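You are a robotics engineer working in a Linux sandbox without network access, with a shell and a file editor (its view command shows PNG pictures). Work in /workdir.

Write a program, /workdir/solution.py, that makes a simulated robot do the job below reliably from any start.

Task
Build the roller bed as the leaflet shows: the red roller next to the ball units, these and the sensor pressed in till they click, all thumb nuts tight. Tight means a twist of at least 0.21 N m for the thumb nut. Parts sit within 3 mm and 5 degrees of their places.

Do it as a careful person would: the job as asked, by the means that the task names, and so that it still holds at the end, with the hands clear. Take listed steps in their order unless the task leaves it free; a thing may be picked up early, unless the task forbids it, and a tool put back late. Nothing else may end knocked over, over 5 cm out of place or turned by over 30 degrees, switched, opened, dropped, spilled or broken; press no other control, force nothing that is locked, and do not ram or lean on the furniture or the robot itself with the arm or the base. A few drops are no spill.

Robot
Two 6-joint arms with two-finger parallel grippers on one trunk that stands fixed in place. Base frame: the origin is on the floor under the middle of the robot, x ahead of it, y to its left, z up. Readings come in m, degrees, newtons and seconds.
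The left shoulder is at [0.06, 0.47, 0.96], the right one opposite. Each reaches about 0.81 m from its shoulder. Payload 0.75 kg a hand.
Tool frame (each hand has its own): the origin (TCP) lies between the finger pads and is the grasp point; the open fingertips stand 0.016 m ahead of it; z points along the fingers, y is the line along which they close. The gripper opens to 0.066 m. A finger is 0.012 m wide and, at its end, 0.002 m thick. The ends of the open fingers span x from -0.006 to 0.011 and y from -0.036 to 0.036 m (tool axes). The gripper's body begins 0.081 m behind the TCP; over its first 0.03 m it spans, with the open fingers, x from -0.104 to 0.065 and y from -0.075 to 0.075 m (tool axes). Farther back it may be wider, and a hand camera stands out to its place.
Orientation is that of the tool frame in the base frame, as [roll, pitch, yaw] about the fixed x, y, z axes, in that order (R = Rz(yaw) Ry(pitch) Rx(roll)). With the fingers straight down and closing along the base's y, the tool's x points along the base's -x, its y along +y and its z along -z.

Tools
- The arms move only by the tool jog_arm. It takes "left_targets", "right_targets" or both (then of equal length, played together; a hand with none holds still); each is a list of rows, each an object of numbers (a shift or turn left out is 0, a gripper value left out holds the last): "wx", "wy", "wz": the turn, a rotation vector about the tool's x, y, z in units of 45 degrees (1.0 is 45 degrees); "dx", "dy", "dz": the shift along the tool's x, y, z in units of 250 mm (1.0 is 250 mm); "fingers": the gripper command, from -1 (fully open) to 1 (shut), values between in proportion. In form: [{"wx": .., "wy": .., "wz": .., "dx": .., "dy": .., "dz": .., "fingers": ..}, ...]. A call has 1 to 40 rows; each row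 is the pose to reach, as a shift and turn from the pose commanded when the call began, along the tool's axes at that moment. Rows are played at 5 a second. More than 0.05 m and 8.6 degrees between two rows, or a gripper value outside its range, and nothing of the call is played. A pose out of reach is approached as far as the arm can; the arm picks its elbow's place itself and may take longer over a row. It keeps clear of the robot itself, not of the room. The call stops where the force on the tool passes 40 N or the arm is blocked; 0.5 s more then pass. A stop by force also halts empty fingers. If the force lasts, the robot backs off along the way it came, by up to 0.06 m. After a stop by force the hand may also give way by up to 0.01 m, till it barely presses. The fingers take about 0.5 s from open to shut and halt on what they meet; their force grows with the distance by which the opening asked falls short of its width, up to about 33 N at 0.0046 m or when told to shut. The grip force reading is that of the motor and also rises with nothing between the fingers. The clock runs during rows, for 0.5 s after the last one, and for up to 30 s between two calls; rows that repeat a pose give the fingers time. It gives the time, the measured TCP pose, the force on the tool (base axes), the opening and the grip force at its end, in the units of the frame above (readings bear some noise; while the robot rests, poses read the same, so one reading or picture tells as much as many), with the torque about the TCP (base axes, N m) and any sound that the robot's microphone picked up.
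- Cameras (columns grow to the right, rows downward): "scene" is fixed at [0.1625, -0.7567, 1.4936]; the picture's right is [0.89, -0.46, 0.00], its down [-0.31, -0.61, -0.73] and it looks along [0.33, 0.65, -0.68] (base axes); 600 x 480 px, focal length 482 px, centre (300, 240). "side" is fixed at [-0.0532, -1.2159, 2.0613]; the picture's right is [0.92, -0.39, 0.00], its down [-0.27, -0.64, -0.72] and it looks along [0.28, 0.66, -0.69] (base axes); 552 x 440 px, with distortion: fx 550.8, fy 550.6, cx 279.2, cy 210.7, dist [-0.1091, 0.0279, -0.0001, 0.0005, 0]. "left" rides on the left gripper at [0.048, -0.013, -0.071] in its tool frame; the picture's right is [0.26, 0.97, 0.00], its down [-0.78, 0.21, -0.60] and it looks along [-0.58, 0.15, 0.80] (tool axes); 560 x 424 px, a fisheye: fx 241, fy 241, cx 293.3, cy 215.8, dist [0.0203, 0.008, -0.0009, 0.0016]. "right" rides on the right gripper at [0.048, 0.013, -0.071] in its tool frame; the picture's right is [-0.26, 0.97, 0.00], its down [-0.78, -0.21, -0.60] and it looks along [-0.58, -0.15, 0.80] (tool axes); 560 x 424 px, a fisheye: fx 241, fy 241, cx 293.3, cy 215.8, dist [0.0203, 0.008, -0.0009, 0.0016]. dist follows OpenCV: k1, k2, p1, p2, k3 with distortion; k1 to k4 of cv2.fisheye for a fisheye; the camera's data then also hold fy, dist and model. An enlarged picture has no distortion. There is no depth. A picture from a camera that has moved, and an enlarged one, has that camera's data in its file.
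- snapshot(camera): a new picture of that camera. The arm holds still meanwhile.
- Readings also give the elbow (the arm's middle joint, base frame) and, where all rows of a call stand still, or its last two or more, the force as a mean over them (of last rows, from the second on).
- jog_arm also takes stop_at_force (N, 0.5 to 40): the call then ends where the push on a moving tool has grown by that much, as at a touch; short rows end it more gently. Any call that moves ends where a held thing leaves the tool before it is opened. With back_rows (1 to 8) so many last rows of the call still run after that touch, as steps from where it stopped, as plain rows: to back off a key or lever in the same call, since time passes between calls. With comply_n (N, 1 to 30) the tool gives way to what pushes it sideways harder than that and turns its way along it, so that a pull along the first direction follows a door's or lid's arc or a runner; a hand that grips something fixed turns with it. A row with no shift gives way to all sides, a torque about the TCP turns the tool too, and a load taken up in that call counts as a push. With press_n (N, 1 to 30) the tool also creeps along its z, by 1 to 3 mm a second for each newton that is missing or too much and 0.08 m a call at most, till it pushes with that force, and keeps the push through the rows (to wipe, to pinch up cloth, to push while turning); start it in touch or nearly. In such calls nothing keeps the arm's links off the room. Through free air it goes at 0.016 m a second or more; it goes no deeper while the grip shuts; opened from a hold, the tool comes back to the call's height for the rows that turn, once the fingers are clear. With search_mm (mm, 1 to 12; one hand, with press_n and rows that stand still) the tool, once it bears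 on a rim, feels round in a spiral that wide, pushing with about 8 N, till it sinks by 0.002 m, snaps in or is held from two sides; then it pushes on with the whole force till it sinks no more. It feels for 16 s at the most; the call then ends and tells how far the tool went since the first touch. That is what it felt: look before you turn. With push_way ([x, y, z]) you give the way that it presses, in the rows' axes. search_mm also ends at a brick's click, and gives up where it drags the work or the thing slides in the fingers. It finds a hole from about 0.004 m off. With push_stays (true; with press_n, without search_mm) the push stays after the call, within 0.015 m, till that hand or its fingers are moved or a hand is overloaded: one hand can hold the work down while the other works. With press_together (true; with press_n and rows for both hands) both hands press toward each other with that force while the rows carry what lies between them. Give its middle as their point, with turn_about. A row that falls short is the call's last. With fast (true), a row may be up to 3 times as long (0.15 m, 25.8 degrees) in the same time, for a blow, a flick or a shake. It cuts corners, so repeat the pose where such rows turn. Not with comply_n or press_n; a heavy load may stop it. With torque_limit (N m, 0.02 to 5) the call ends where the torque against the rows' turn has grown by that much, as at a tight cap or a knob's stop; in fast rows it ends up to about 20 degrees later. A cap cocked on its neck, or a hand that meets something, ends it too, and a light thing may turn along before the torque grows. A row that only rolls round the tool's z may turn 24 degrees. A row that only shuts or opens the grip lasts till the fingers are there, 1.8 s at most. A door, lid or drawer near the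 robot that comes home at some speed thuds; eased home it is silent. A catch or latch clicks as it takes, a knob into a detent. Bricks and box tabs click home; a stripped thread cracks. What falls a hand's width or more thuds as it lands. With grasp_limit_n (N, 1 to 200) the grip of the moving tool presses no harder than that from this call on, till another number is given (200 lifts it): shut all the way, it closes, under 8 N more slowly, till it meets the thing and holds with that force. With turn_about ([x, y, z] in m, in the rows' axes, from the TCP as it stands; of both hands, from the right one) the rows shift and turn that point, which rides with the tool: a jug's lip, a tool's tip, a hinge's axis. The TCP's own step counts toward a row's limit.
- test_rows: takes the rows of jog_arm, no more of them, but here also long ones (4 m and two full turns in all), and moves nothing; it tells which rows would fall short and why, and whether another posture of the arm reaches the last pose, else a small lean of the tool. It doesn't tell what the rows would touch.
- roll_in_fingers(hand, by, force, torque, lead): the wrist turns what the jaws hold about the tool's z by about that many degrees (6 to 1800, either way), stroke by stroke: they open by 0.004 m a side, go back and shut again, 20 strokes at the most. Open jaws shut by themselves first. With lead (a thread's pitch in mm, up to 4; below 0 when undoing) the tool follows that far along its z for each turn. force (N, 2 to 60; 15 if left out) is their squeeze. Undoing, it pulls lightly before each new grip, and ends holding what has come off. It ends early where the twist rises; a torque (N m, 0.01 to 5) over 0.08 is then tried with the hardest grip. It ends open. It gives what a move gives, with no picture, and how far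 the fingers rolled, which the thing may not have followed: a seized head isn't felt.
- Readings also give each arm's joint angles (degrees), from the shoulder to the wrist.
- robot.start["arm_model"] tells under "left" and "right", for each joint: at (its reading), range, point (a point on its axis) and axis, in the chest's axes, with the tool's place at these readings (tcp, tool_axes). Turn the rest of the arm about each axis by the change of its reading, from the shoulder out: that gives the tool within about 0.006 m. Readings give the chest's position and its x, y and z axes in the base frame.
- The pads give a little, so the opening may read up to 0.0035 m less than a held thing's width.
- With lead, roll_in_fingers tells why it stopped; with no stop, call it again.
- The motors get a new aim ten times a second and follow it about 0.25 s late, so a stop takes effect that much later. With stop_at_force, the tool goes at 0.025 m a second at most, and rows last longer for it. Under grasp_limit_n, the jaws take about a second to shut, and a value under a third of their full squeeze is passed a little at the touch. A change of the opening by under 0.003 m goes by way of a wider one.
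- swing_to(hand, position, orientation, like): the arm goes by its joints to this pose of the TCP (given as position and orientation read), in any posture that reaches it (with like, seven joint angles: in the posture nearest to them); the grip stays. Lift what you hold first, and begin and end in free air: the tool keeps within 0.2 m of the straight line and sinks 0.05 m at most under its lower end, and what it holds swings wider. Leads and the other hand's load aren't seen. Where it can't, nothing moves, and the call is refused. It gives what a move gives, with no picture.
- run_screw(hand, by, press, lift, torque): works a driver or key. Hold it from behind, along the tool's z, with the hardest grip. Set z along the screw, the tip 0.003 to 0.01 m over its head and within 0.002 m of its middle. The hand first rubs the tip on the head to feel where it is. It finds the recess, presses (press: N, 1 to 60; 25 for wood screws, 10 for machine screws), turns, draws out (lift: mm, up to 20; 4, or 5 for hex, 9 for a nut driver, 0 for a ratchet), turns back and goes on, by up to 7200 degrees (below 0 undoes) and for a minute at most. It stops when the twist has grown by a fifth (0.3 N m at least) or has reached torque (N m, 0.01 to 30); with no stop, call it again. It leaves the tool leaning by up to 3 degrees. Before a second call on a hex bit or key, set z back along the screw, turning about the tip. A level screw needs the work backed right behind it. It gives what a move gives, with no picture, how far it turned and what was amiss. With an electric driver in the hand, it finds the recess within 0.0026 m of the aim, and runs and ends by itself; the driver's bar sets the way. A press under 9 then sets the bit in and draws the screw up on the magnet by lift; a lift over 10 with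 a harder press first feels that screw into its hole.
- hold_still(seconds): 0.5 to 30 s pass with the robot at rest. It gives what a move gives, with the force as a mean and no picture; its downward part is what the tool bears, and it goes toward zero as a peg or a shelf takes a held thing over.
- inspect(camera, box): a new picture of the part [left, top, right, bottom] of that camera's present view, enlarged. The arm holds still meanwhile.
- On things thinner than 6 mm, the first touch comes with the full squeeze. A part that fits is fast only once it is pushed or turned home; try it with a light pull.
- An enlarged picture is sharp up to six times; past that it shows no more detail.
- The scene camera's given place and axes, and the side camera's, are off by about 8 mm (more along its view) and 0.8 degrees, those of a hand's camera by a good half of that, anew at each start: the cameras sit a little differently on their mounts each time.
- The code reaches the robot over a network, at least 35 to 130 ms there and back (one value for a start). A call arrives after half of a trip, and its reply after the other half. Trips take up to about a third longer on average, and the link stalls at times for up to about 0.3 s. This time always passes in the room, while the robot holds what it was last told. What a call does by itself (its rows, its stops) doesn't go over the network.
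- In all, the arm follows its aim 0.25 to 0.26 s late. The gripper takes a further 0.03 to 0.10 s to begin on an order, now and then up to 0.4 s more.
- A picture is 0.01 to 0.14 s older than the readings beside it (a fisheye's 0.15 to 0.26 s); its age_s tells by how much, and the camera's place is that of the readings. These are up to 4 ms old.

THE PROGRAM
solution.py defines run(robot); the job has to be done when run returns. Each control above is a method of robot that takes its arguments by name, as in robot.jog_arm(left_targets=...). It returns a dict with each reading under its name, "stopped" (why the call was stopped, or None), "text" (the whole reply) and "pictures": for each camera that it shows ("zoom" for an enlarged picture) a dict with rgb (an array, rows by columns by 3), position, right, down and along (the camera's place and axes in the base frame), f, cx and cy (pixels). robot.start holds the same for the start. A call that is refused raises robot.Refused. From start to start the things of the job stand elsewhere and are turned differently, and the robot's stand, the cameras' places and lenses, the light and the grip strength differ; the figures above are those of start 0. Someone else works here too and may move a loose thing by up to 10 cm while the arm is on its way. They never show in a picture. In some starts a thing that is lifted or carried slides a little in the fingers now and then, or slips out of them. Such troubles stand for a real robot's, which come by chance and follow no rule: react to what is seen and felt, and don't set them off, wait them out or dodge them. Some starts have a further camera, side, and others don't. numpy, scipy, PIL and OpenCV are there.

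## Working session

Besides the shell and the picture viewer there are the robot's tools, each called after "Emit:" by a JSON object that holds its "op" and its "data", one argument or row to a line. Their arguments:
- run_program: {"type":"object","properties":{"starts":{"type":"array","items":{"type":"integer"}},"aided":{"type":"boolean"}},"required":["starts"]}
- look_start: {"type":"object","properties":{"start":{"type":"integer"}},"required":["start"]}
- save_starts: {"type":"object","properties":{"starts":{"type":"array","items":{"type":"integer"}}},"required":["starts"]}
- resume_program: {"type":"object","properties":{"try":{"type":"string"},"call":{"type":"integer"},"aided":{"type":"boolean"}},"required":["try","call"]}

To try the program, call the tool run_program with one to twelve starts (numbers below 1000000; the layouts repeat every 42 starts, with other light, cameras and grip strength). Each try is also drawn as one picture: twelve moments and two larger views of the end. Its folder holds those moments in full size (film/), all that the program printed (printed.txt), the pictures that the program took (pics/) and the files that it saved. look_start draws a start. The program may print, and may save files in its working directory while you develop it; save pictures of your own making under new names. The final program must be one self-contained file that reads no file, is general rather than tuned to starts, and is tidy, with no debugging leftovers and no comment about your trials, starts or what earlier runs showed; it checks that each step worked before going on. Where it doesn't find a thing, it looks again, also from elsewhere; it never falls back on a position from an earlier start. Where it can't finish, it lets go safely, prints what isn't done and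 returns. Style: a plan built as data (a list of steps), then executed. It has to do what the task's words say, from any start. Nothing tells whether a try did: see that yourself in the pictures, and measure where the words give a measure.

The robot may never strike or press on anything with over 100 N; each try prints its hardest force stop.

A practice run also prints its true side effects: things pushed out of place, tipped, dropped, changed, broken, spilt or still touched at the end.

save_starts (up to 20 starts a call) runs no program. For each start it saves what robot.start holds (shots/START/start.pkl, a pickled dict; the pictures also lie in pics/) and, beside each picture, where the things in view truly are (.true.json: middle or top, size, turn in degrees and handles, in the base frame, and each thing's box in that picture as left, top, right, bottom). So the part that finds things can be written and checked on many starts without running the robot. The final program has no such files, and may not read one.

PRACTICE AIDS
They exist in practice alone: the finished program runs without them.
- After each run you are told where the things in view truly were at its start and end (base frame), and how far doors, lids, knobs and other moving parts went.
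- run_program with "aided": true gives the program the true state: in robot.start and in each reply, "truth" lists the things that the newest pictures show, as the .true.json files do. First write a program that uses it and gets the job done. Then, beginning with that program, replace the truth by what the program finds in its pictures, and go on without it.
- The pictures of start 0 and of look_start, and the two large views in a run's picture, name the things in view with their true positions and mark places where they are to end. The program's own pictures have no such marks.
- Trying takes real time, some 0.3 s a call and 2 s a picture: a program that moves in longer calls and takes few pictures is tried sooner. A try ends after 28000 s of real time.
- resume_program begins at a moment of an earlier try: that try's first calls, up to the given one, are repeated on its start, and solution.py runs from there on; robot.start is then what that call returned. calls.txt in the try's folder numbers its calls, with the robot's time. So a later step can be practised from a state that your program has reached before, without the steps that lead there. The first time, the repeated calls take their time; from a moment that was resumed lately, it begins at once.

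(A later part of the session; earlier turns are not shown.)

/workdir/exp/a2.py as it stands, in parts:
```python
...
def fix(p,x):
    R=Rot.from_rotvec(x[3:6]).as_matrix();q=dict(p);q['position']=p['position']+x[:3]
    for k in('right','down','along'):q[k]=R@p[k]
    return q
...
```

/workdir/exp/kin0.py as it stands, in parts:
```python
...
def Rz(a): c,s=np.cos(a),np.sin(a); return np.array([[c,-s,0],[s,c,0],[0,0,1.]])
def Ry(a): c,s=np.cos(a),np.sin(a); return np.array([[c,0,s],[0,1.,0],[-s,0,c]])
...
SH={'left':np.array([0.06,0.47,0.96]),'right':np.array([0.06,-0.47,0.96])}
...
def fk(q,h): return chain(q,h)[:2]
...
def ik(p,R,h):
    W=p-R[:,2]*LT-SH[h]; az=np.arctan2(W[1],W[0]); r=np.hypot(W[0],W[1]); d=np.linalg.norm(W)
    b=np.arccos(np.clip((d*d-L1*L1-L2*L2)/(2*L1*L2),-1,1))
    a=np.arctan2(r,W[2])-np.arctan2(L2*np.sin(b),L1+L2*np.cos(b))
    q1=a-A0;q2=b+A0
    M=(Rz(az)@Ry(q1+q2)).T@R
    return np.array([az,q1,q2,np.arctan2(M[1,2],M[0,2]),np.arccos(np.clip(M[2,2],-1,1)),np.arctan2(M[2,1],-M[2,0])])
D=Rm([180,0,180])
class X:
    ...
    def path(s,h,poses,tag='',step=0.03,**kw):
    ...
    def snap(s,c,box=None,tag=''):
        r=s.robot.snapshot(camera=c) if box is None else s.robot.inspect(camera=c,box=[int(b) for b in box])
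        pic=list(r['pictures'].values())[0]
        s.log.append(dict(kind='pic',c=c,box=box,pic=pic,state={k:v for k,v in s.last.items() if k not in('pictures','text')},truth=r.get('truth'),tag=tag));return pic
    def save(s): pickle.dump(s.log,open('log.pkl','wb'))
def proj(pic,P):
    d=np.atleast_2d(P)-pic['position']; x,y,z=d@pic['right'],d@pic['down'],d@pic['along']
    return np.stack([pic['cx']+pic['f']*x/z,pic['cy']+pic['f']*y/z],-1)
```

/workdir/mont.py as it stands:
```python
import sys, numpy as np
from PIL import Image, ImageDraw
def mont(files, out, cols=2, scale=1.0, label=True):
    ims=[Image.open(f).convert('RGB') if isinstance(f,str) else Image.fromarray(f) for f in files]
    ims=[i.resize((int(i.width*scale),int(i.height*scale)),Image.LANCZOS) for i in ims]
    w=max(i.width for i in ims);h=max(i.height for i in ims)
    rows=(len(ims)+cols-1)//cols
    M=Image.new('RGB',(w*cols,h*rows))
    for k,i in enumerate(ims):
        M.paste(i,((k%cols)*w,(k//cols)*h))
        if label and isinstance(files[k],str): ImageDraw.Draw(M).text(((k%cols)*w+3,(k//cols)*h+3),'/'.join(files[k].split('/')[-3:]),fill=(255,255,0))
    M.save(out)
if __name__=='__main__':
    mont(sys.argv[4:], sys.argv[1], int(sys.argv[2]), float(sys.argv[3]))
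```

```bash
cd /workdir; cat > src/a_base.py <<'EOF'
"""Builds the roller bed: sensor, ball units, rollers, guide rails, thumb nuts."""
import numpy as np
import cv2
from scipy.spatial.transform import Rotation

MM = 0.001
DEG = np.pi / 180
UP = np.array([0.0, 0.0, 1.0])
HANDS = ("left", "right")
BENCH = 0.74


# ---------------------------------------------------------------- geometry

def unit(v):
    return v / (np.linalg.norm(v, axis=-1, keepdims=True) + 1e-12)


def norm(v):
    return float(np.linalg.norm(v))


def level(v):
    return unit(np.array([v[0], v[1], 0.0]))


def heading(v):
    return float(np.arctan2(v[1], v[0]))


def wrap(angle, period=2 * np.pi):
    return (angle + period / 2) % period - period / 2


def rot_x(a):
    c, s = np.cos(a), np.sin(a)
    return np.array([[1.0, 0, 0], [0, c, -s], [0, s, c]])


def rot_y(a):
    c, s = np.cos(a), np.sin(a)
    return np.array([[c, 0, s], [0, 1.0, 0], [-s, 0, c]])


def rot_z(a):
    c, s = np.cos(a), np.sin(a)
    return np.array([[c, -s, 0], [s, c, 0], [0, 0, 1.0]])


def rot(vector):
    return cv2.Rodrigues(np.asarray(vector, float))[0]


def rotvec(matrix):
    return Rotation.from_matrix(matrix[:3, :3]).as_rotvec()


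def rot_between(a, b):
    axis = np.cross(a, b)
    return rot(unit(axis) * np.arctan2(norm(axis), a @ b))


def pose(position=(0, 0, 0), turn=None):
    T = np.eye(4)
    T[:3, 3] = position
    if turn is not None:
        T[:3, :3] = turn
    return T


def inv(T):
    return pose(-T[:3, :3].T @ T[:3, 3], T[:3, :3].T)


def apply(T, points):
    return np.asarray(points, float) @ T[:3, :3].T + T[:3, 3]


def shifted(T, by):
    return pose(T[:3, 3] + by, T[:3, :3])


def nudged(T, twist):
    """T shifted by twist[:3] and turned about its own origin by twist[3:]."""
    return pose(T[:3, 3] + twist[:3], rot(twist[3:]) @ T[:3, :3])


def twist_between(A, B):
    return np.r_[B[:3, 3] - A[:3, 3], rotvec(B[:3, :3] @ A[:3, :3].T)]


def turned_about(T, point, turn):
    return pose(point + turn @ (T[:3, 3] - point), turn @ T[:3, :3])


def axes_from(z, y):
    x = unit(np.cross(y, z))
    return np.column_stack([x, np.cross(unit(z), x), unit(z)])


EOF
cat > src/b_vision.py <<'EOF'
# ---------------------------------------------------------------- pictures

class View:
    """A picture, its lens and the camera's pose (x right, y down, z along)."""

    def __init__(self, picture):
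        self.rgb = np.ascontiguousarray(picture["rgb"], dtype=np.uint8)
        self.focal = np.array([picture["f"], picture.get("fy", picture["f"])], float)
        self.centre = np.array([picture["cx"], picture["cy"]], float) - 0.5
        self.model = picture.get("model")
        self.dist = picture.get("dist")
        axes = np.column_stack([picture[k] for k in ("right", "down", "along")])
        self.pose = pose(picture["position"], Rotation.from_matrix(axes).as_matrix())
        self.usable = np.ones(self.rgb.shape[:2], np.uint8)
        if self.model == "fisheye":
            self.usable[:] = 0
            cv2.circle(self.usable, tuple(int(c) for c in self.centre), int(1.12 * self.focal[0]), 1, -1)
        self._smooth = {}
        self._hsv = None

    @property
    def position(self):
        return self.pose[:3, 3]

    @property
    def hsv(self):
        if self._hsv is None:
            self._hsv = cv2.cvtColor(cv2.GaussianBlur(self.rgb, (0, 0), 0.8), cv2.COLOR_RGB2HSV)
        return self._hsv

    def _bent(self, r):
        if self.model == "fisheye":
            a = np.arctan(r)
            return a * np.polyval([*self.dist[::-1], 1.0], a * a)
        if self.model:
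            r2 = np.minimum(r * r, 1.0)
            return r * (1 + self.dist[0] * r2 + self.dist[1] * r2 * r2)
        return r

    def project(self, points):
        local = (np.asarray(points) - self.position) @ self.pose[:3, :3]
        flat = local[..., :2] / np.maximum(local[..., 2:], 1e-3)
        if self.model:
            r = np.linalg.norm(flat, axis=-1, keepdims=True) + 1e-9
            flat = flat * self._bent(r) / r
        return flat * self.focal + self.centre

    def rays(self, pixels):
        flat = (np.asarray(pixels, float) - self.centre) / self.focal
        seen = np.linalg.norm(flat, axis=-1, keepdims=True) + 1e-9
        table = np.tan(np.linspace(0, 1.45, 600))
        flat = flat * np.interp(seen, self._bent(table), table) / seen
        return unit(np.concatenate([flat, np.ones_like(seen)], -1)) @ self.pose[:3, :3].T

    def on_plane(self, pixels, height):
        rays = self.rays(pixels)
        return self.position + rays * (height - self.position[2]) / np.minimum(rays[..., 2:], -1e-3)

    def shows(self, pixels, border=3):
        h, w = self.usable.shape
        u, v = np.round(pixels[..., 0]).astype(int), np.round(pixels[..., 1]).astype(int)
        inside = (u >= border) & (v >= border) & (u < w - border) & (v < h - border)
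        return inside & (self.usable[np.clip(v, 0, h - 1), np.clip(u, 0, w - 1)] > 0)

    def smooth(self, sigma):
        """The picture blurred, on a scale that makes shade and light count alike."""
        if sigma not in self._smooth:
            self._smooth[sigma] = cv2.GaussianBlur(20 * np.sqrt(self.rgb.astype(np.float32) + 15), (0, 0), sigma)
        return self._smooth[sigma]

    def steps_across(self, pixels, normals, offsets, sigma=0.8):
        """Strength of the colour step at these offsets along each normal, averaged along the edge."""
        image = self.smooth(sigma)
        along = normals[:, ::-1] * [1.5 * sigma, -1.5 * sigma]
        line = pixels[:, None] + normals[:, None] * np.r_[offsets[0] - 1, offsets, offsets[-1] + 1][:, None]
        colour = sum(sample(image, line + k * along[:, None]) for k in (-1, 0, 1)) / 3
        return np.linalg.norm(colour[:, 2:] - colour[:, :-2], axis=-1)


def sample(image, pixels):
    pixels = pixels.astype(np.float32)
    return cv2.remap(image, pixels[..., 0], pixels[..., 1], cv2.INTER_LINEAR, borderMode=cv2.BORDER_REPLICATE)


class Shape:
    """Edges of a part, and the boxes and upright cylinders that can hide edges."""

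    def __init__(self, spacing):
        self.spacing = spacing * MM
        self.points, self.tangents = np.zeros((0, 3)), np.zeros((0, 3))
        self.boxes, self.cylinders, self.barrels, self.balls = [], [], [], []

    def _add(self, points, tangents):
        self.points = np.vstack([self.points, points])
        self.tangents = np.vstack([self.tangents, unit(tangents)])

    def _fractions(self, length, least=1):
        n = max(least, int(round(length / self.spacing)))
        return (np.arange(n)[:, None] + 0.5) / n

    def lines(self, *corners):
        corners = np.array(corners, float) * MM
        for a, b in zip(corners, corners[1:]):
            points = a + (b - a) * self._fractions(norm(b - a))
            self._add(points, np.tile(b - a, (len(points), 1)))

    def circle(self, r, z, x=0, y=0):
        a = 2 * np.pi * self._fractions(2 * np.pi * r * MM, 16)[:, 0]
        self._add(np.c_[x + r * np.cos(a), y + r * np.sin(a), z + 0 * a] * MM, np.c_[-np.sin(a), np.cos(a), 0 * a])

    def box(self, xs, ys, zs):
        self.boxes.append(np.sort(np.array([xs, ys, zs], float), axis=1).T * MM)

    def rectangle(self, xs, ys, z):
        self.lines(*[(xs[i], ys[j], z) for i, j in ((0, 0), (1, 0), (1, 1), (0, 1), (0, 0))])

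    def cylinder(self, r, z0, z1, x=0, y=0, outline=True):
        self.cylinders.append(np.array([x, y, r, z0, z1]) * MM)
        if outline:
            self.barrels.append(self.cylinders[-1])

    def edges(self, eye):
        """Points and tangents of the fixed edges and of the outlines seen from eye."""
        points, tangents = [self.points], [self.tangents]
        for x, y, r, z0, z1 in self.barrels:
            away = np.hypot(eye[0] - x, eye[1] - y)
            if away > 1.5 * r:
                z = z0 + (z1 - z0) * self._fractions(z1 - z0, 4)[:, 0]
                for side in (-1, 1):
                    a = heading(eye[:2] - (x, y)) + side * np.arccos(r / away)
                    points.append(np.c_[0 * z + x + r * np.cos(a), 0 * z + y + r * np.sin(a), z])
                    tangents.append(np.tile(UP, (len(z), 1)))
        for z, r in self.balls:
            sight = eye - z * UP
            a = np.linspace(0, 2 * np.pi, 24, endpoint=False)
            ring = np.c_[np.cos(a), np.sin(a), 0 * a] @ rot_between(UP, unit(sight)).T
            k = r / norm(sight)
            points.append(z * UP + r * (k * unit(sight) + np.sqrt(1 - k * k) * ring))
            tangents.append(np.cross(unit(sight), ring))
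        return np.vstack(points), np.vstack(tangents)

    def hides(self, points, eye, grow=-0.3 * MM):
        """Which of the points have a solid between them and the eye."""
        way = eye - points
        way[np.abs(way) < 1e-9] = 1e-9
        hidden = np.zeros(len(points), bool)
        for low, high in self.boxes:
            a, b = (low - grow - points) / way, (high + grow - points) / way
            hidden |= np.maximum(np.minimum(a, b).max(1), 0) < np.minimum(np.maximum(a, b).min(1), 1)
        for x, y, r, z0, z1 in self.cylinders:
            flat = points[:, :2] - (x, y)
            square = (way[:, :2] ** 2).sum(1)
            mid = -(flat * way[:, :2]).sum(1) / square
            half = np.sqrt(np.maximum(mid ** 2 - ((flat ** 2).sum(1) - (r + grow) ** 2) / square, 0))
            a, b = (z0 - grow - points[:, 2]) / way[:, 2], (z1 + grow - points[:, 2]) / way[:, 2]
            enter = np.maximum(np.maximum(np.minimum(a, b), mid - half), 0)
            hidden |= enter < np.minimum(np.minimum(np.maximum(a, b), mid + half), 1)
        return hidden

    def distance(self, points):
        """Distance of the points from the solids, negative inside."""
        best = np.full(len(points), np.inf)
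        gaps = [np.maximum(low - points, points - high) for low, high in self.boxes]
        gaps += [np.c_[np.hypot(points[:, 0] - x, points[:, 1] - y) - r,
                       np.maximum(z0 - points[:, 2], points[:, 2] - z1)] for x, y, r, z0, z1 in self.cylinders]
        for gap in gaps:
            best = np.minimum(best, np.linalg.norm(np.maximum(gap, 0), axis=1) + np.minimum(gap.max(1), 0))
        return best


def visible_edges(view, shape, T, others=()):
    """The edge points of a shape at pose T that the view shows: own, pixel and pixel normal."""
    eye = apply(inv(T), view.position)
    own, tangents = shape.edges(eye)
    points = apply(T, own)
    pixels = view.project(points)
    keep = np.flatnonzero(view.shows(pixels))
    keep = keep[~shape.hides(own[keep], eye)]
    for other, place in others:
        back = inv(place)
        keep = keep[~other.hides(apply(back, points[keep]), apply(back, view.position), 0.0)]
    sight = unit(points[keep] - view.position)
    tangents = tangents[keep] @ T[:3, :3].T
    along = unit(view.project(points[keep] + 1e-4 * tangents) - pixels[keep])
    across = np.abs((sight * tangents).sum(1)) < 0.97
    return own[keep][across], pixels[keep][across], (along[:, ::-1] * [1, -1])[across]


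def edge_score(views, shape, T, others=(), reach=1):
    """How well the pictures bear out the shape's edges (0 to 1), and how many points were tried."""
    marks = []
    for view in views:
        _, pixels, normals = visible_edges(view, shape, T, others)
        if len(pixels):
            across = view.steps_across(pixels, normals, np.arange(-reach - 1, reach + 2))
            peaks = across[:, 1:-1] * (across[:, 1:-1] >= np.maximum(across[:, 2:], across[:, :-2]))
            along = view.steps_across(pixels, normals[:, ::-1] * [1, -1], np.zeros(1))[:, 0]
            marks.append(np.clip((peaks.max(1) - 1.5 * along - 3) / 9, 0, 1))
    marks = np.concatenate(marks) if marks else np.zeros(0)
    return (float(marks.mean()) if len(marks) else 0.0), len(marks)


class Fit:
    """A pose found from edges; information is the inverse covariance of its twist."""

    def __init__(self, T, information, score, count):
        self.pose, self.information, self.score, self.count = T, information, score, count


def fit_edges(views, shape, guess, spread, reaches=(8, 5, 3, 2), others=(), start=None):
    """Draws the shape's edges onto colour steps. spread: the guess's six sigmas or its covariance."""
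    spread = np.asarray(spread, float)
    prior = np.diag(spread ** -2) if spread.ndim == 1 else np.linalg.inv(spread)
    T, information = guess if start is None else start, np.zeros((6, 6))
    for reach in reaches:
        rows, places, strengths = [], [], []
        offsets = np.arange(-reach - 1, reach + 2)
        for view in views:
            own, pixels, normals = visible_edges(view, shape, T, others)
            if not len(own):
                continue
            g = view.steps_across(pixels, normals, offsets)
            before, here, after = g[:, :-2], g[:, 1:-1], g[:, 2:]
            peak = (here >= before) & (here > after)
            places.append(offsets[1:-1] + peak * 0.5 * (after - before) / np.maximum(2 * here - before - after, 1e-3))
            strengths.append(peak * np.clip(here - 3, 0, None) / (here + 12))
            points = apply(T, own)
            slope = np.stack([((view.project(points + 1e-5 * e) - pixels) * normals).sum(1) / 1e-5
                              for e in np.eye(3)], 1)
            rows.append(np.c_[slope, np.cross(points - T[:3, 3], slope)])
        if not rows:
            break
        J, places, strengths = np.vstack(rows), np.vstack(places), np.vstack(strengths)
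        step, drift = np.zeros(6), twist_between(guess, T)
        noise = 0.5 * (1 + len(J) / 60)
        for sigma in np.maximum(np.array([0.7, 0.55, 0.4, 0.3, 0.25]) * reach, 0.7):
            weight = strengths * np.exp(-0.5 * ((places - (J @ step)[:, None]) / sigma) ** 2)
            total = weight.sum(1)
            aim = (weight * places).sum(1) / (total + 1e-9)
            trust = total / (total + 0.25) / noise
            information = (J.T * trust) @ J
            step = np.linalg.solve(information + prior, (J.T * trust) @ aim - prior @ drift)
        T = nudged(T, step)
    return Fit(T, information, *edge_score(views, shape, T, others))


EOF
cat > exp/fm.py <<'EOF'
G0=dict(sx=151.5,sy=73,wx=172.5,wi=62,wo=84,wz=39.5,s0=86,pitch=52.6,sw=4,ch=2.5,chz=2.5,sz=31,hx=145.5,hy=36,hr=9.3,sr=6.3,bz=32,bx0=118,bx1=172.5,by=60,px0=-176,px1=183,py=94,pz=6,stud=26,studr=3,scx0=-163,scx1=168,scy=89)
def frame_shape(g=G0):
    g=type('G',(),g); s=Shape(5)
    s.box((g.px0,g.px1),(-g.py,g.py),(0,g.pz)); s.rectangle((g.px0,g.px1),(-g.py,g.py),g.pz)
    s.box((g.bx0,g.bx1),(-g.by,g.by),(g.pz,g.bz))
    for x in (g.bx0,g.bx1):
        for z in (g.pz,g.bz): s.lines((x,-g.by,z),(x,g.by,z))
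    for y,r in ((-g.hy,g.hr),(0,g.sr),(g.hy,g.hr)): s.circle(r,g.bz,g.hx,y)
    slots=[g.s0-g.pitch*k for k in range(5)][::-1]
    ends=[-g.wx]+[x+k*g.sw for x in slots for k in(-1,1)]+[g.wx]
    for side in(-1,1):
        ys=(side*g.wi,side*g.wo)
        s.box((-g.wx,g.wx),ys,(g.pz,g.sz))
        for y in ys:
            for x in(-g.wx,g.wx): s.lines((x,y,g.pz),(x,y,g.sz))
        s.rectangle((-g.wx,g.wx),ys,g.pz)
        for a,b in zip(ends[::2],ends[1::2]):
            s.box((a,b),ys,(g.sz-1,g.wz-g.chz)); s.box((a+g.ch,b-g.ch),ys,(g.sz,g.wz))
            s.rectangle((a+g.ch,b-g.ch),ys,g.wz)
            for x in(a,b): s.lines((x,ys[0],g.sz),(x,ys[0],g.wz-g.chz),(x,ys[1],g.wz-g.chz),(x,ys[1],g.sz))
        for x in(-g.sx,g.sx):
            s.cylinder(g.studr,g.wz,g.wz+g.stud,x,side*g.sy); s.circle(g.studr-0.5,g.wz+g.stud,x,side*g.sy)
    return s
def draw(view,items,scale=2,box=None):
    im=cv2.resize(view.rgb,None,fx=scale,fy=scale,interpolation=cv2.INTER_CUBIC)
    cols=[(255,0,0),(255,255,0),(255,0,255),(0,255,255)]
    for k,(shape,T) in enumerate(items):
        _,px,_=visible_edges(view,shape,T,[o for j,o in enumerate(items) if j!=k])
        for u in px: cv2.circle(im,tuple(int(round(c)) for c in ((u+0.5)*scale-0.5)*8),8,cols[k%4],-1,cv2.LINE_AA,3)
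    cs,_=cv2.findContours(cv2.resize(view.usable,None,fx=scale,fy=scale),cv2.RETR_LIST,cv2.CHAIN_APPROX_NONE); cv2.drawContours(im,cs,-1,(0,255,0),1)
    if box is not None: im=im[int(box[1]*scale):int(box[3]*scale),int(box[0]*scale):int(box[2]*scale)]
    return im
def oriented(view,sigma,bins=8):
    im=view.smooth(0.8); gx=cv2.Sobel(im,cv2.CV_32F,1,0)/4; gy=cv2.Sobel(im,cv2.CV_32F,0,1)/4
    a=(gx*gx).sum(2);b=(gx*gy).sum(2);c=(gy*gy).sum(2); m=np.sqrt(a+c); ang=0.5*np.arctan2(2*b,a-c); m=np.clip((m-4)/12,0,1)
    maps=np.array([cv2.GaussianBlur((m*np.cos(ang-k*np.pi/bins)**8).astype(np.float32),(0,0),sigma) for k in range(bins)])
    return maps-np.roll(maps,bins//2,0)*0.5
def search(view,shape,cands,grid,sigma):
    maps=oriented(view,sigma);out=[];h,w=view.usable.shape
    for T in cands:
        own,_,n=visible_edges(view,shape,T); k=max(1,len(own)//250); own,n=own[::k],n[::k]
        if len(own)<20: continue
        b=np.round(np.arctan2(n[:,1],n[:,0])/np.pi*8).astype(int)%8
        px=np.round(view.project(apply(T,own)[None]+grid[:,None])).astype(int)
        sc=maps[b[None],np.clip(px[...,1],0,h-1),np.clip(px[...,0],0,w-1)].mean(1)
        i=sc.argmax(); out.append((sc[i],shifted(T,grid[i])))
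    return sorted(out,key=lambda o:-o[0])
def find_frame(v,F):
    grid=np.array([(x,y,0) for x in np.arange(-0.16,0.16,0.008) for y in np.arange(-0.22,0.22,0.008)])
    c=search(v,F,[pose((0.5,0,BENCH),rot_z(a*DEG)) for a in np.arange(-108,-71,3)],grid,2.0)
    fits=[fit_edges([v],F,T,[.02,.02,.012,.015,.015,.05],(5,4,3,2)) for _,T in c[:3]]
    return max(fits,key=lambda f:f.score)
EOF
cat > lib.py <<'EOF'
import glob,pickle,json,sys,time,os
import numpy as np
np.set_printoptions(precision=2,suppress=True,linewidth=200)
for _f in sorted(glob.glob('/workdir/src/*.py')): exec(compile(open(_f).read(),_f,'exec'))
exec(compile(open('/workdir/exp/fm.py').read(),'fm','exec'))
from mont import mont
def truth(s):
    th={}
    for f in glob.glob(f'/workdir/shots/{s}/pics/*.true.json'):
        for t in json.load(open(f))['things']: th[(t['name'],tuple(t['centre']))]=t
    return list(th.values())
EOF
cat > tmp/t.py <<'EOF'
from lib import *
F=frame_shape();ims=[];res={}
for s in range(20):
    st=pickle.load(open(f'shots/{s}/start.pkl','rb'));t=time.time()
    v=View(st['pictures']['scene']);f=find_frame(v,F);T=f.pose;res[s]=T
    d=[norm((apply(T,np.array([x,y,0])*MM)-(0.06,-0.47*np.sign(x),0))[:2]) for x,y in((151,-73),(151,73),(-151,-73),(-151,73),(145,36))]
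    print(s,T[:3,3]*1000,'yaw %.1f'%(heading(T[:,0])/DEG),'%.2f %d %.1fs'%(f.score,f.count,time.time()-t),np.array(d), 'red/L %.2f'%norm((apply(T,[.086,0,0])-(0.06,0.47,0))[:2]),[(t['centre'],t['yaw']) for t in truth(s) if t['name']=='leaflet'])
    c=v.project(T[:3,3]);ims.append(draw(v,[(F,T)],1.5,(max(0,c[0]-120),max(0,c[1]-100),c[0]+120,c[1]+100)))
mont(ims,'tmp/a.png',5);pickle.dump(res,open('exp/frames.pkl','wb'))
EOF
PYTHONPATH=. python3 tmp/t.py
```

```text
Traceback (most recent call last):
  File "/workdir/tmp/t.py", line 1, in <module>
    from lib import *
  File "/workdir/lib.py", line 4, in <module>
    for _f in sorted(glob.glob('/workdir/src/*.py')): exec(compile(open(_f).read(),_f,'exec'))
                                                      ~~~~^^^^^^^^^^^^^^^^^^^^^^^^^^^^^^^^^^^^
  File "/workdir/src/a_base.py", line 3, in <module>
    import cv2
ModuleNotFoundError: No module named 'cv2'
```

View /workdir/tmp/a.png

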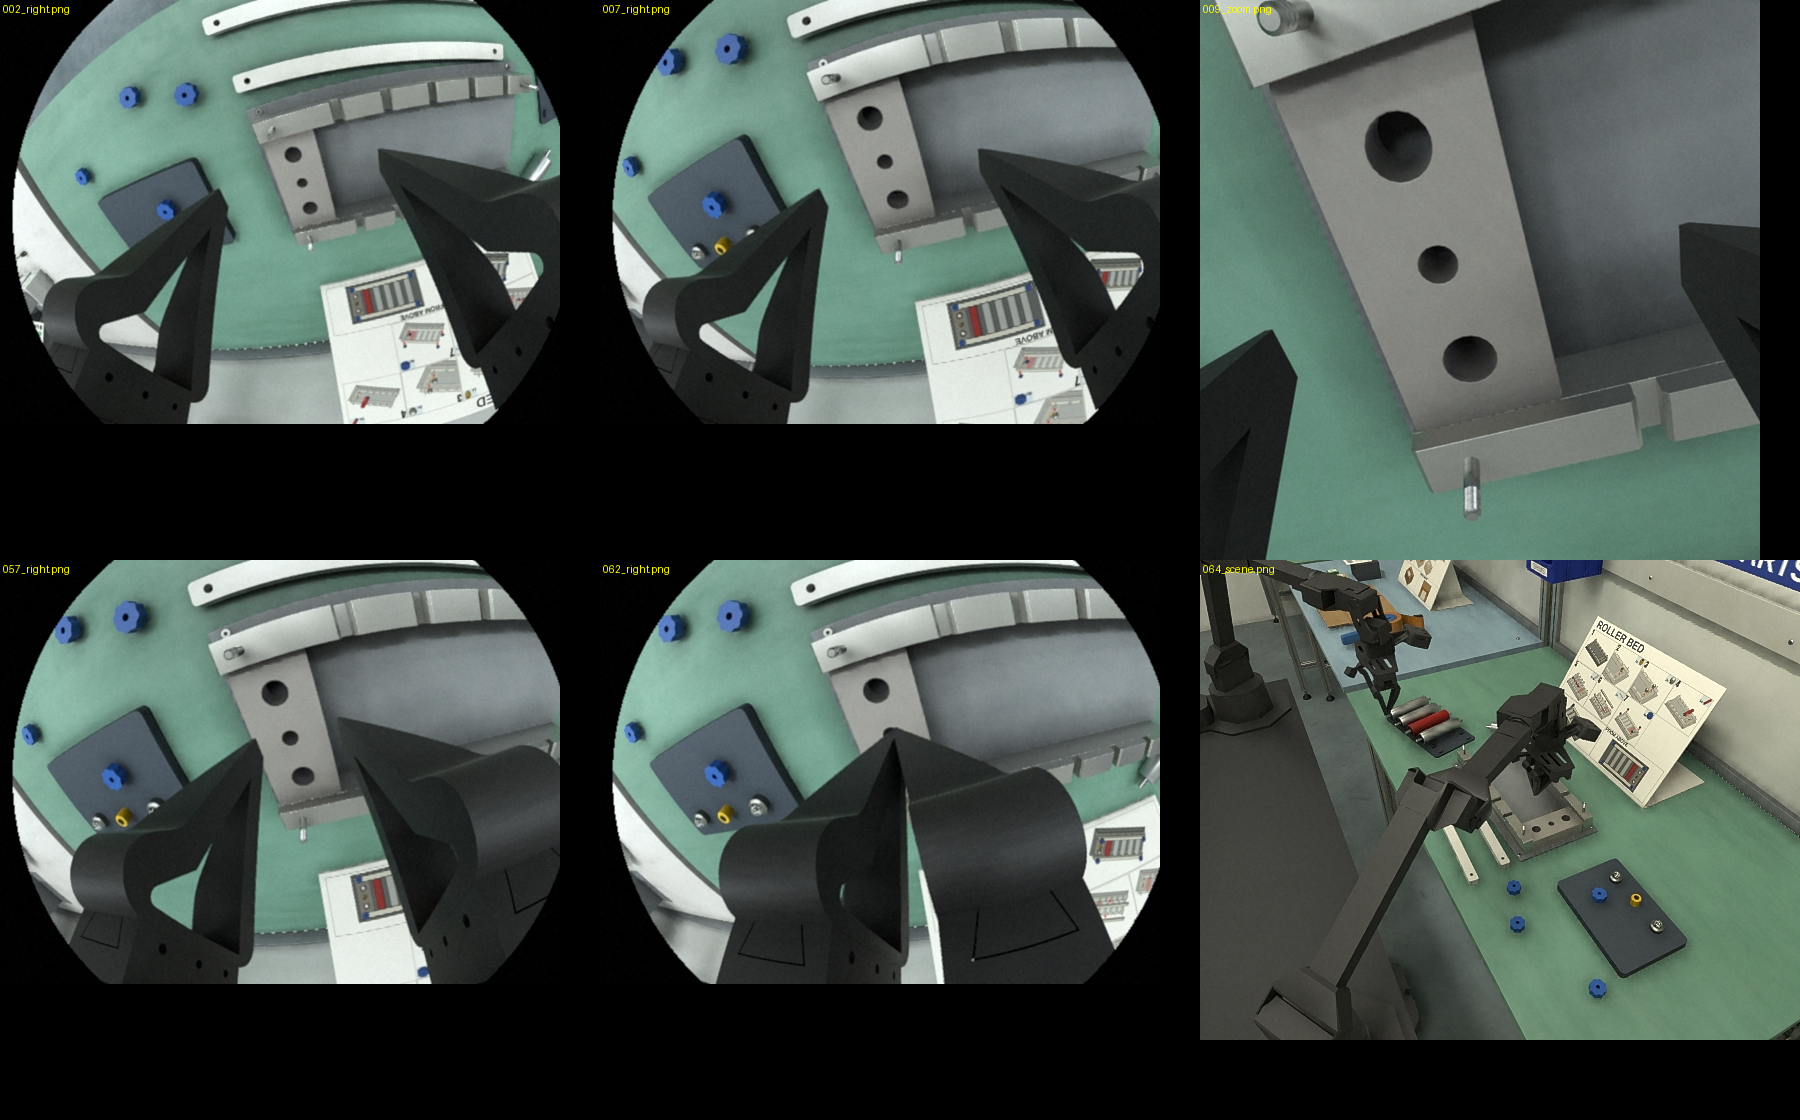

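```bash
cd /workdir; printf '#!/bin/sh\nPYTHONPATH=/workdir:$PYTHONPATH exec python3 "$@"\n' > py; chmod +x py; ./py tmp/t.py
```

```text
0 [584.19 -32.22 735.69] yaw -90.5 0.73 962 1.5s [0.53 0.66 0.57 0.69 0.63] red/L 0.79 []
1 [586.27 -44.13 750.39] yaw -89.4 0.63 905 1.1s [0.53 0.66 0.58 0.7  0.63] red/L 0.80 []
2 [ 468.98 -124.99  735.74] yaw -89.7 0.67 952 1.2s [0.39 0.52 0.56 0.65 0.49] red/L 0.79 []
3 [497.05  77.9  743.48] yaw -89.5 0.44 972 1.4s [0.54 0.65 0.44 0.56 0.62] red/L 0.65 [([0.703, -0.048, 0.873], -93.0)]
4 [489.51  -6.74 728.21] yaw -91.4 0.37 967 1.3s [0.47 0.59 0.48 0.6  0.56] red/L 0.71 []
5 [471.98 -84.34 753.31] yaw -89.6 0.67 950 1.2s [0.41 0.54 0.53 0.63 0.51] red/L 0.76 []
6 [600.74  25.93 750.82] yaw -90.9 0.69 970 1.3s [0.58 0.7  0.55 0.68 0.67] red/L 0.76 []
7 [441.17 -28.76 722.7 ] yaw -89.3 0.58 936 1.1s [0.42 0.54 0.46 0.57 0.51] red/L 0.70 []
8 [458.9  -28.35 738.2 ] yaw -89.6 0.68 955 1.1s [0.44 0.56 0.48 0.58 0.53] red/L 0.71 []
9 [474.94 -84.38 735.68] yaw -89.5 0.69 927 1.1s [0.42 0.54 0.53 0.63 0.51] red/L 0.76 []
10 [580.72 -77.31 734.61] yaw -89.0 0.64 912 1.2s [0.51 0.64 0.6  0.71 0.61] red/L 0.82 []
11 [528.18  44.34 736.69] yaw -90.6 0.64 1045 1.1s [0.54 0.65 0.48 0.61 0.62] red/L 0.69 []
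12 [485.94  27.59 740.01] yaw -89.5 0.68 919 1.4s [0.5  0.61 0.46 0.58 0.58] red/L 0.68 []
13 [479.32 -34.31 737.2 ] yaw -90.0 0.77 1038 1.1s [0.45 0.57 0.49 0.61 0.54] red/L 0.72 [([0.703, 0.027, 0.873], -92.0)]
14 [580.17  12.35 739.69] yaw -90.6 0.64 941 1.4s [0.56 0.68 0.54 0.67 0.65] red/L 0.75 []
15 [454.32  80.43 756.79] yaw -89.3 0.76 970 1.5s [0.51 0.62 0.4  0.52 0.59] red/L 0.62 []
16 [461.48  27.58 748.42] yaw -90.6 0.76 1058 1.1s [0.48 0.59 0.44 0.56 0.56] red/L 0.66 []
17 [ 417.41 -163.61  735.65] yaw -80.2 0.23 953 1.3s [0.34 0.49 0.56 0.62 0.45] red/L 0.81 []
18 [578.86  21.61 733.48] yaw -89.8 0.64 981 1.1s [0.56 0.68 0.54 0.66 0.65] red/L 0.75 []
19 [448.06 -90.55 746.55] yaw -90.6 0.74 948 1.3s [0.39 0.51 0.52 0.62 0.48] red/L 0.75 []
```

```bash
cd /workdir; cat > exp/e2.py <<'EOF'
def run(robot):
    t0=time.time(); x=X(robot)
    rng=np.random.default_rng(2)
    T=find_frame(View(robot.start['pictures']['scene']),frame_shape()).pose
    def swing(h,p,R):
        r=robot.swing_to(hand=h,position=list(map(float,p)),orientation=list(map(float,Rot.from_matrix(R).as_euler('xyz',degrees=True))));x.cmd[h]=[np.array(p),R];x.last.update(r)
        x.log.append(dict(kind='swing',h=h,cmd=tuple(x.cmd[h]),r=r,tag='swing'))
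    def jgo(h,p,R,f=None,tag=''):
        qa=ik(*x.cmd[h],h);qb=ik(np.array(p),R,h);n=int(max(1,np.ceil(np.abs(qb-qa).max()/0.1)))
        ps=[(*fk(qa+(qb-qa)*k/n,h),f) for k in range(1,n+1)]+[(*fk(qb,h),f)]*2
        for i in range(0,len(ps),16): x.path(h,ps[i:i+16],step=0.045,tag=tag if i+16>=len(ps) else 'via')
    home={h:(SH[h]+(0.3,0,0.1),D) for h in SH}
    for h in SH: swing(h,*home[h])
    c=proj(robot.start['pictures']['scene'],T[:3,3])[0]
    for h in ('right','left'):
        s=1 if h=='right' else -1
        n=0;flip=0
        while n<(22 if h=='right' else 12):
            if h=='right' and n==15: flip=1
            p=apply(T,[s*rng.uniform(0.0,0.2),rng.uniform(-0.13,0.03),0]);p[2]=rng.uniform(0.87,0.98)
            az=heading(p-SH[h])+rng.uniform(-0.7,0.7);tl=rng.uniform(0,0.75 if not flip else 0.5)
            R=Rz(az)@Ry(-tl)@D@Rz(np.pi*flip+rng.uniform(-0.6,0.6))
            q=ik(p,R,h)
            if q[2]<0.6 or q[4]<0.4 or abs(q[5])>3.0 or (flip and q[5]<0): continue
            jgo(h,p,R,f=[-1,-1,0.2][n%3],tag='cal');x.snap(h,tag='cal');n+=1
            if n%5==0: x.snap(h,box=[160,70,420,270],tag='calz')
        jgo(h,*home[h],f=-1)
    sc=robot.start['pictures']['scene']
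    for d in ((0.12,0.04),(-0.12,0.04),(0.12,-0.04),(-0.12,-0.04)):
        c=proj(sc,apply(T,[*d,0.02]))[0]; x.snap('scene',box=[c[0]-50,c[1]-40,c[0]+50,c[1]+40],tag='fz')
    h='right' if sc['position'][1]<0 else 'left'
    p=np.array([0.45,np.sign(SH[h][1])*0.22,0.93]);look=unit(p-sc['position'])
    z=unit(np.cross(look,np.cross(-UP,look)))
    z=unit(z+0.9*np.array([0,0,-1.]))
    R0=axes_from(z,np.cross(z,look))
    for a in (0,1,2,3):
        R=R0@Rz(a*np.pi/2)
        try: swing(h,p,R)
        except robot.Refused as e: print(e);continue
        c=proj(sc,p-z*0.08)[0]; x.snap('scene',box=[max(0,c[0]-100),max(0,c[1]-80),min(600,c[0]+100),min(480,c[1]+80)],tag='grip')
    x.save(); print(time.time()-t0,x.last['time'])
EOF
cat src/a_base.py src/b_vision.py exp/fm.py exp/kin0.py exp/e2.py > solution.py
```

```text
(no output)
```

Emit:
{"op": "run_program", "data": {
  "starts": [0,2,12],
  "aided": true
}}

```text
start 0: the program ran to its end; ended at 137 s after 97 calls; force stops 0; side effects: none; picture: runs/005_start0/film.png
truly, at the start (base frame, m): steel roller middle [0.46, 0.42, 0.761], turned -75.0 degrees; steel roller middle [0.473, 0.372, 0.761], turned -75.0 degrees; steel roller middle [0.498, 0.275, 0.761], turned -75.0 degrees; steel roller middle [0.678, 0.194, 0.756], turned 52.0 degrees; brake roller middle [0.485, 0.323, 0.761], turned -75.0 degrees; guide rail middle [0.385, -0.053, 0.747], turned -94.0 degrees; guide rail middle [0.457, -0.044, 0.747], turned -93.0 degrees; ball unit middle [0.617, -0.34, 0.76], turned -90.0 degrees; ball unit middle [0.616, -0.46, 0.76], turned -90.0 degrees; pallet sensor middle [0.616, -0.4, 0.758], turned -90.0 degrees; thumb nut middle [0.436, -0.266, 0.749], turned 23.0 degrees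; thumb nut middle [0.562, -0.362, 0.764], turned -6.0 degrees; thumb nut middle [0.404, -0.34, 0.749], turned -97.0 degrees; thumb nut middle [0.462, -0.502, 0.749], turned 39.0 degrees; roller rest middle [0.485, 0.323, 0.745], turned -75.0 degrees
truly, at the end (base frame, m): steel roller middle [0.46, 0.42, 0.761], turned -75.0 degrees; steel roller middle [0.473, 0.372, 0.761], turned -75.0 degrees; steel roller middle [0.498, 0.275, 0.761], turned -75.0 degrees; steel roller middle [0.678, 0.194, 0.756], turned 52.0 degrees; brake roller middle [0.485, 0.323, 0.761], turned -75.0 degrees; guide rail middle [0.385, -0.053, 0.747], turned -94.0 degrees; guide rail middle [0.457, -0.044, 0.747], turned -93.0 degrees; ball unit middle [0.617, -0.34, 0.76], turned -90.0 degrees; ball unit middle [0.616, -0.46, 0.76], turned -90.0 degrees; pallet sensor middle [0.616, -0.4, 0.758], turned -90.0 degrees; thumb nut middle [0.436, -0.266, 0.749], turned 23.0 degrees; thumb nut middle [0.562, -0.362, 0.764], turned -6.0 degrees; thumb nut middle [0.404, -0.34, 0.749], turned -97.0 degrees; thumb nut middle [0.462, -0.502, 0.749], turned 39.0 degrees; nut board middle [0.581, -0.399, 0.748], turned -90.0 degrees; roller rest middle [0.485, 0.323, 0.745], turned -75.0 degrees
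156.26532196998596 136.9

start 2: the program ran to its end; ended at 137 s after 97 calls; force stops 0; side effects: none; picture: runs/005_start2/film.png
truly, at the start (base frame, m): steel roller middle [0.44, 0.407, 0.756], turned -127.0 degrees; steel roller middle [0.449, 0.246, 0.761], turned -85.0 degrees; steel roller middle [0.458, 0.147, 0.761], turned -85.0 degrees; steel roller middle [0.352, 0.08, 0.758], turned 93.0 degrees; brake roller middle [0.453, 0.197, 0.761], turned -85.0 degrees; guide rail middle [0.285, -0.148, 0.747], turned -91.0 degrees; guide rail middle [0.342, -0.213, 0.747], turned 84.0 degrees; ball unit middle [0.509, -0.368, 0.76], turned -76.0 degrees; ball unit middle [0.375, -0.491, 0.755], turned -30.0 degrees; pallet sensor middle [0.524, -0.426, 0.758], turned -76.0 degrees; thumb nut middle [0.279, -0.37, 0.749], turned 26.0 degrees; thumb nut middle [0.3, -0.448, 0.749], turned -105.0 degrees; thumb nut middle [0.507, -0.491, 0.764], turned -44.0 degrees; thumb nut middle [0.393, -0.545, 0.749], turned 60.0 degrees; roller rest middle [0.453, 0.197, 0.745], turned -85.0 degrees; nut board middle [0.49, -0.435, 0.748], turned -76.0 degrees
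truly, at the end (base frame, m): steel roller middle [0.44, 0.407, 0.756], turned -127.0 degrees; steel roller middle [0.449, 0.246, 0.761], turned -85.0 degrees; steel roller middle [0.458, 0.147, 0.761], turned -85.0 degrees; steel roller middle [0.352, 0.08, 0.758], turned 93.0 degrees; brake roller middle [0.453, 0.197, 0.761], turned -85.0 degrees; guide rail middle [0.285, -0.148, 0.747], turned -91.0 degrees; guide rail middle [0.342, -0.213, 0.747], turned 84.0 degrees; ball unit middle [0.509, -0.368, 0.76], turned -76.0 degrees; ball unit middle [0.375, -0.491, 0.755], turned -30.0 degrees; pallet sensor middle [0.524, -0.426, 0.758], turned -76.0 degrees; thumb nut middle [0.279, -0.37, 0.749], turned 26.0 degrees; thumb nut middle [0.3, -0.448, 0.749], turned -105.0 degrees; thumb nut middle [0.507, -0.491, 0.764], turned -44.0 degrees; thumb nut middle [0.393, -0.545, 0.749], turned 60.0 degrees; nut board middle [0.49, -0.435, 0.748], turned -76.0 degrees; leaflet middle [0.73, -0.125, 0.873], turned -98.0 degrees
155.38391137123108 137.1

start 12: the program ran to its end; ended at 122 s after 94 calls; force stops 0; side effects: none; picture: runs/005_start12/film.png
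truly, at the start (base frame, m): steel roller middle [0.471, 0.48, 0.761], turned -97.0 degrees; steel roller middle [0.465, 0.431, 0.761], turned -97.0 degrees; steel roller middle [0.452, 0.331, 0.761], turned -97.0 degrees; steel roller middle [0.47, 0.143, 0.762], turned 38.0 degrees; brake roller middle [0.458, 0.381, 0.761], turned -97.0 degrees; guide rail middle [0.289, 0.0, 0.747], turned 93.0 degrees; guide rail middle [0.356, 0.039, 0.747], turned -85.0 degrees; ball unit middle [0.568, -0.232, 0.755], turned 172.0 degrees; ball unit middle [0.576, -0.455, 0.755], turned -159.0 degrees; pallet sensor middle [0.657, -0.305, 0.753], turned 21.0 degrees; thumb nut middle [0.375, -0.21, 0.764], turned -82.0 degrees; thumb nut middle [0.438, -0.284, 0.764], turned -169.0 degrees; thumb nut middle [0.317, -0.383, 0.749], turned -21.0 degrees; thumb nut middle [0.361, -0.458, 0.749], turned -108.0 degrees; nut board middle [0.42, -0.286, 0.748], turned -82.0 degrees
truly, at the end (base frame, m): steel roller middle [0.471, 0.48, 0.761], turned -97.0 degrees; steel roller middle [0.465, 0.431, 0.761], turned -97.0 degrees; steel roller middle [0.452, 0.331, 0.761], turned -97.0 degrees; steel roller middle [0.47, 0.143, 0.762], turned 38.0 degrees; brake roller middle [0.458, 0.381, 0.761], turned -97.0 degrees; guide rail middle [0.289, 0.0, 0.747], turned 93.0 degrees; guide rail middle [0.356, 0.039, 0.747], turned -85.0 degrees; ball unit middle [0.568, -0.232, 0.755], turned 172.0 degrees; ball unit middle [0.576, -0.455, 0.755], turned -159.0 degrees; pallet sensor middle [0.657, -0.305, 0.753], turned 21.0 degrees; thumb nut middle [0.375, -0.21, 0.764], turned -82.0 degrees; thumb nut middle [0.438, -0.284, 0.764], turned -169.0 degrees; thumb nut middle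 [0.317, -0.383, 0.749], turned -21.0 degrees; thumb nut middle [0.361, -0.458, 0.749], turned -108.0 degrees; roller rest middle [0.458, 0.381, 0.745], turned -97.0 degrees; nut board middle [0.42, -0.286, 0.748], turned -82.0 degrees
147.77448797225952 121.4
```

```bash
cd /workdir; cat > tmp/t.py <<'EOF'
from lib import *
ims=[]
for s in (0,2):
    log=pickle.load(open(f'runs/005_start{s}/log.pkl','rb'))
    ims+=[e['pic']['rgb'] for e in log if e.get('tag')=='grip'][:3 if s==0 else 4][-3:]
mont(ims,'tmp/a.png',3)
EOF
./py tmp/t.py
```

```text
(no output)
```

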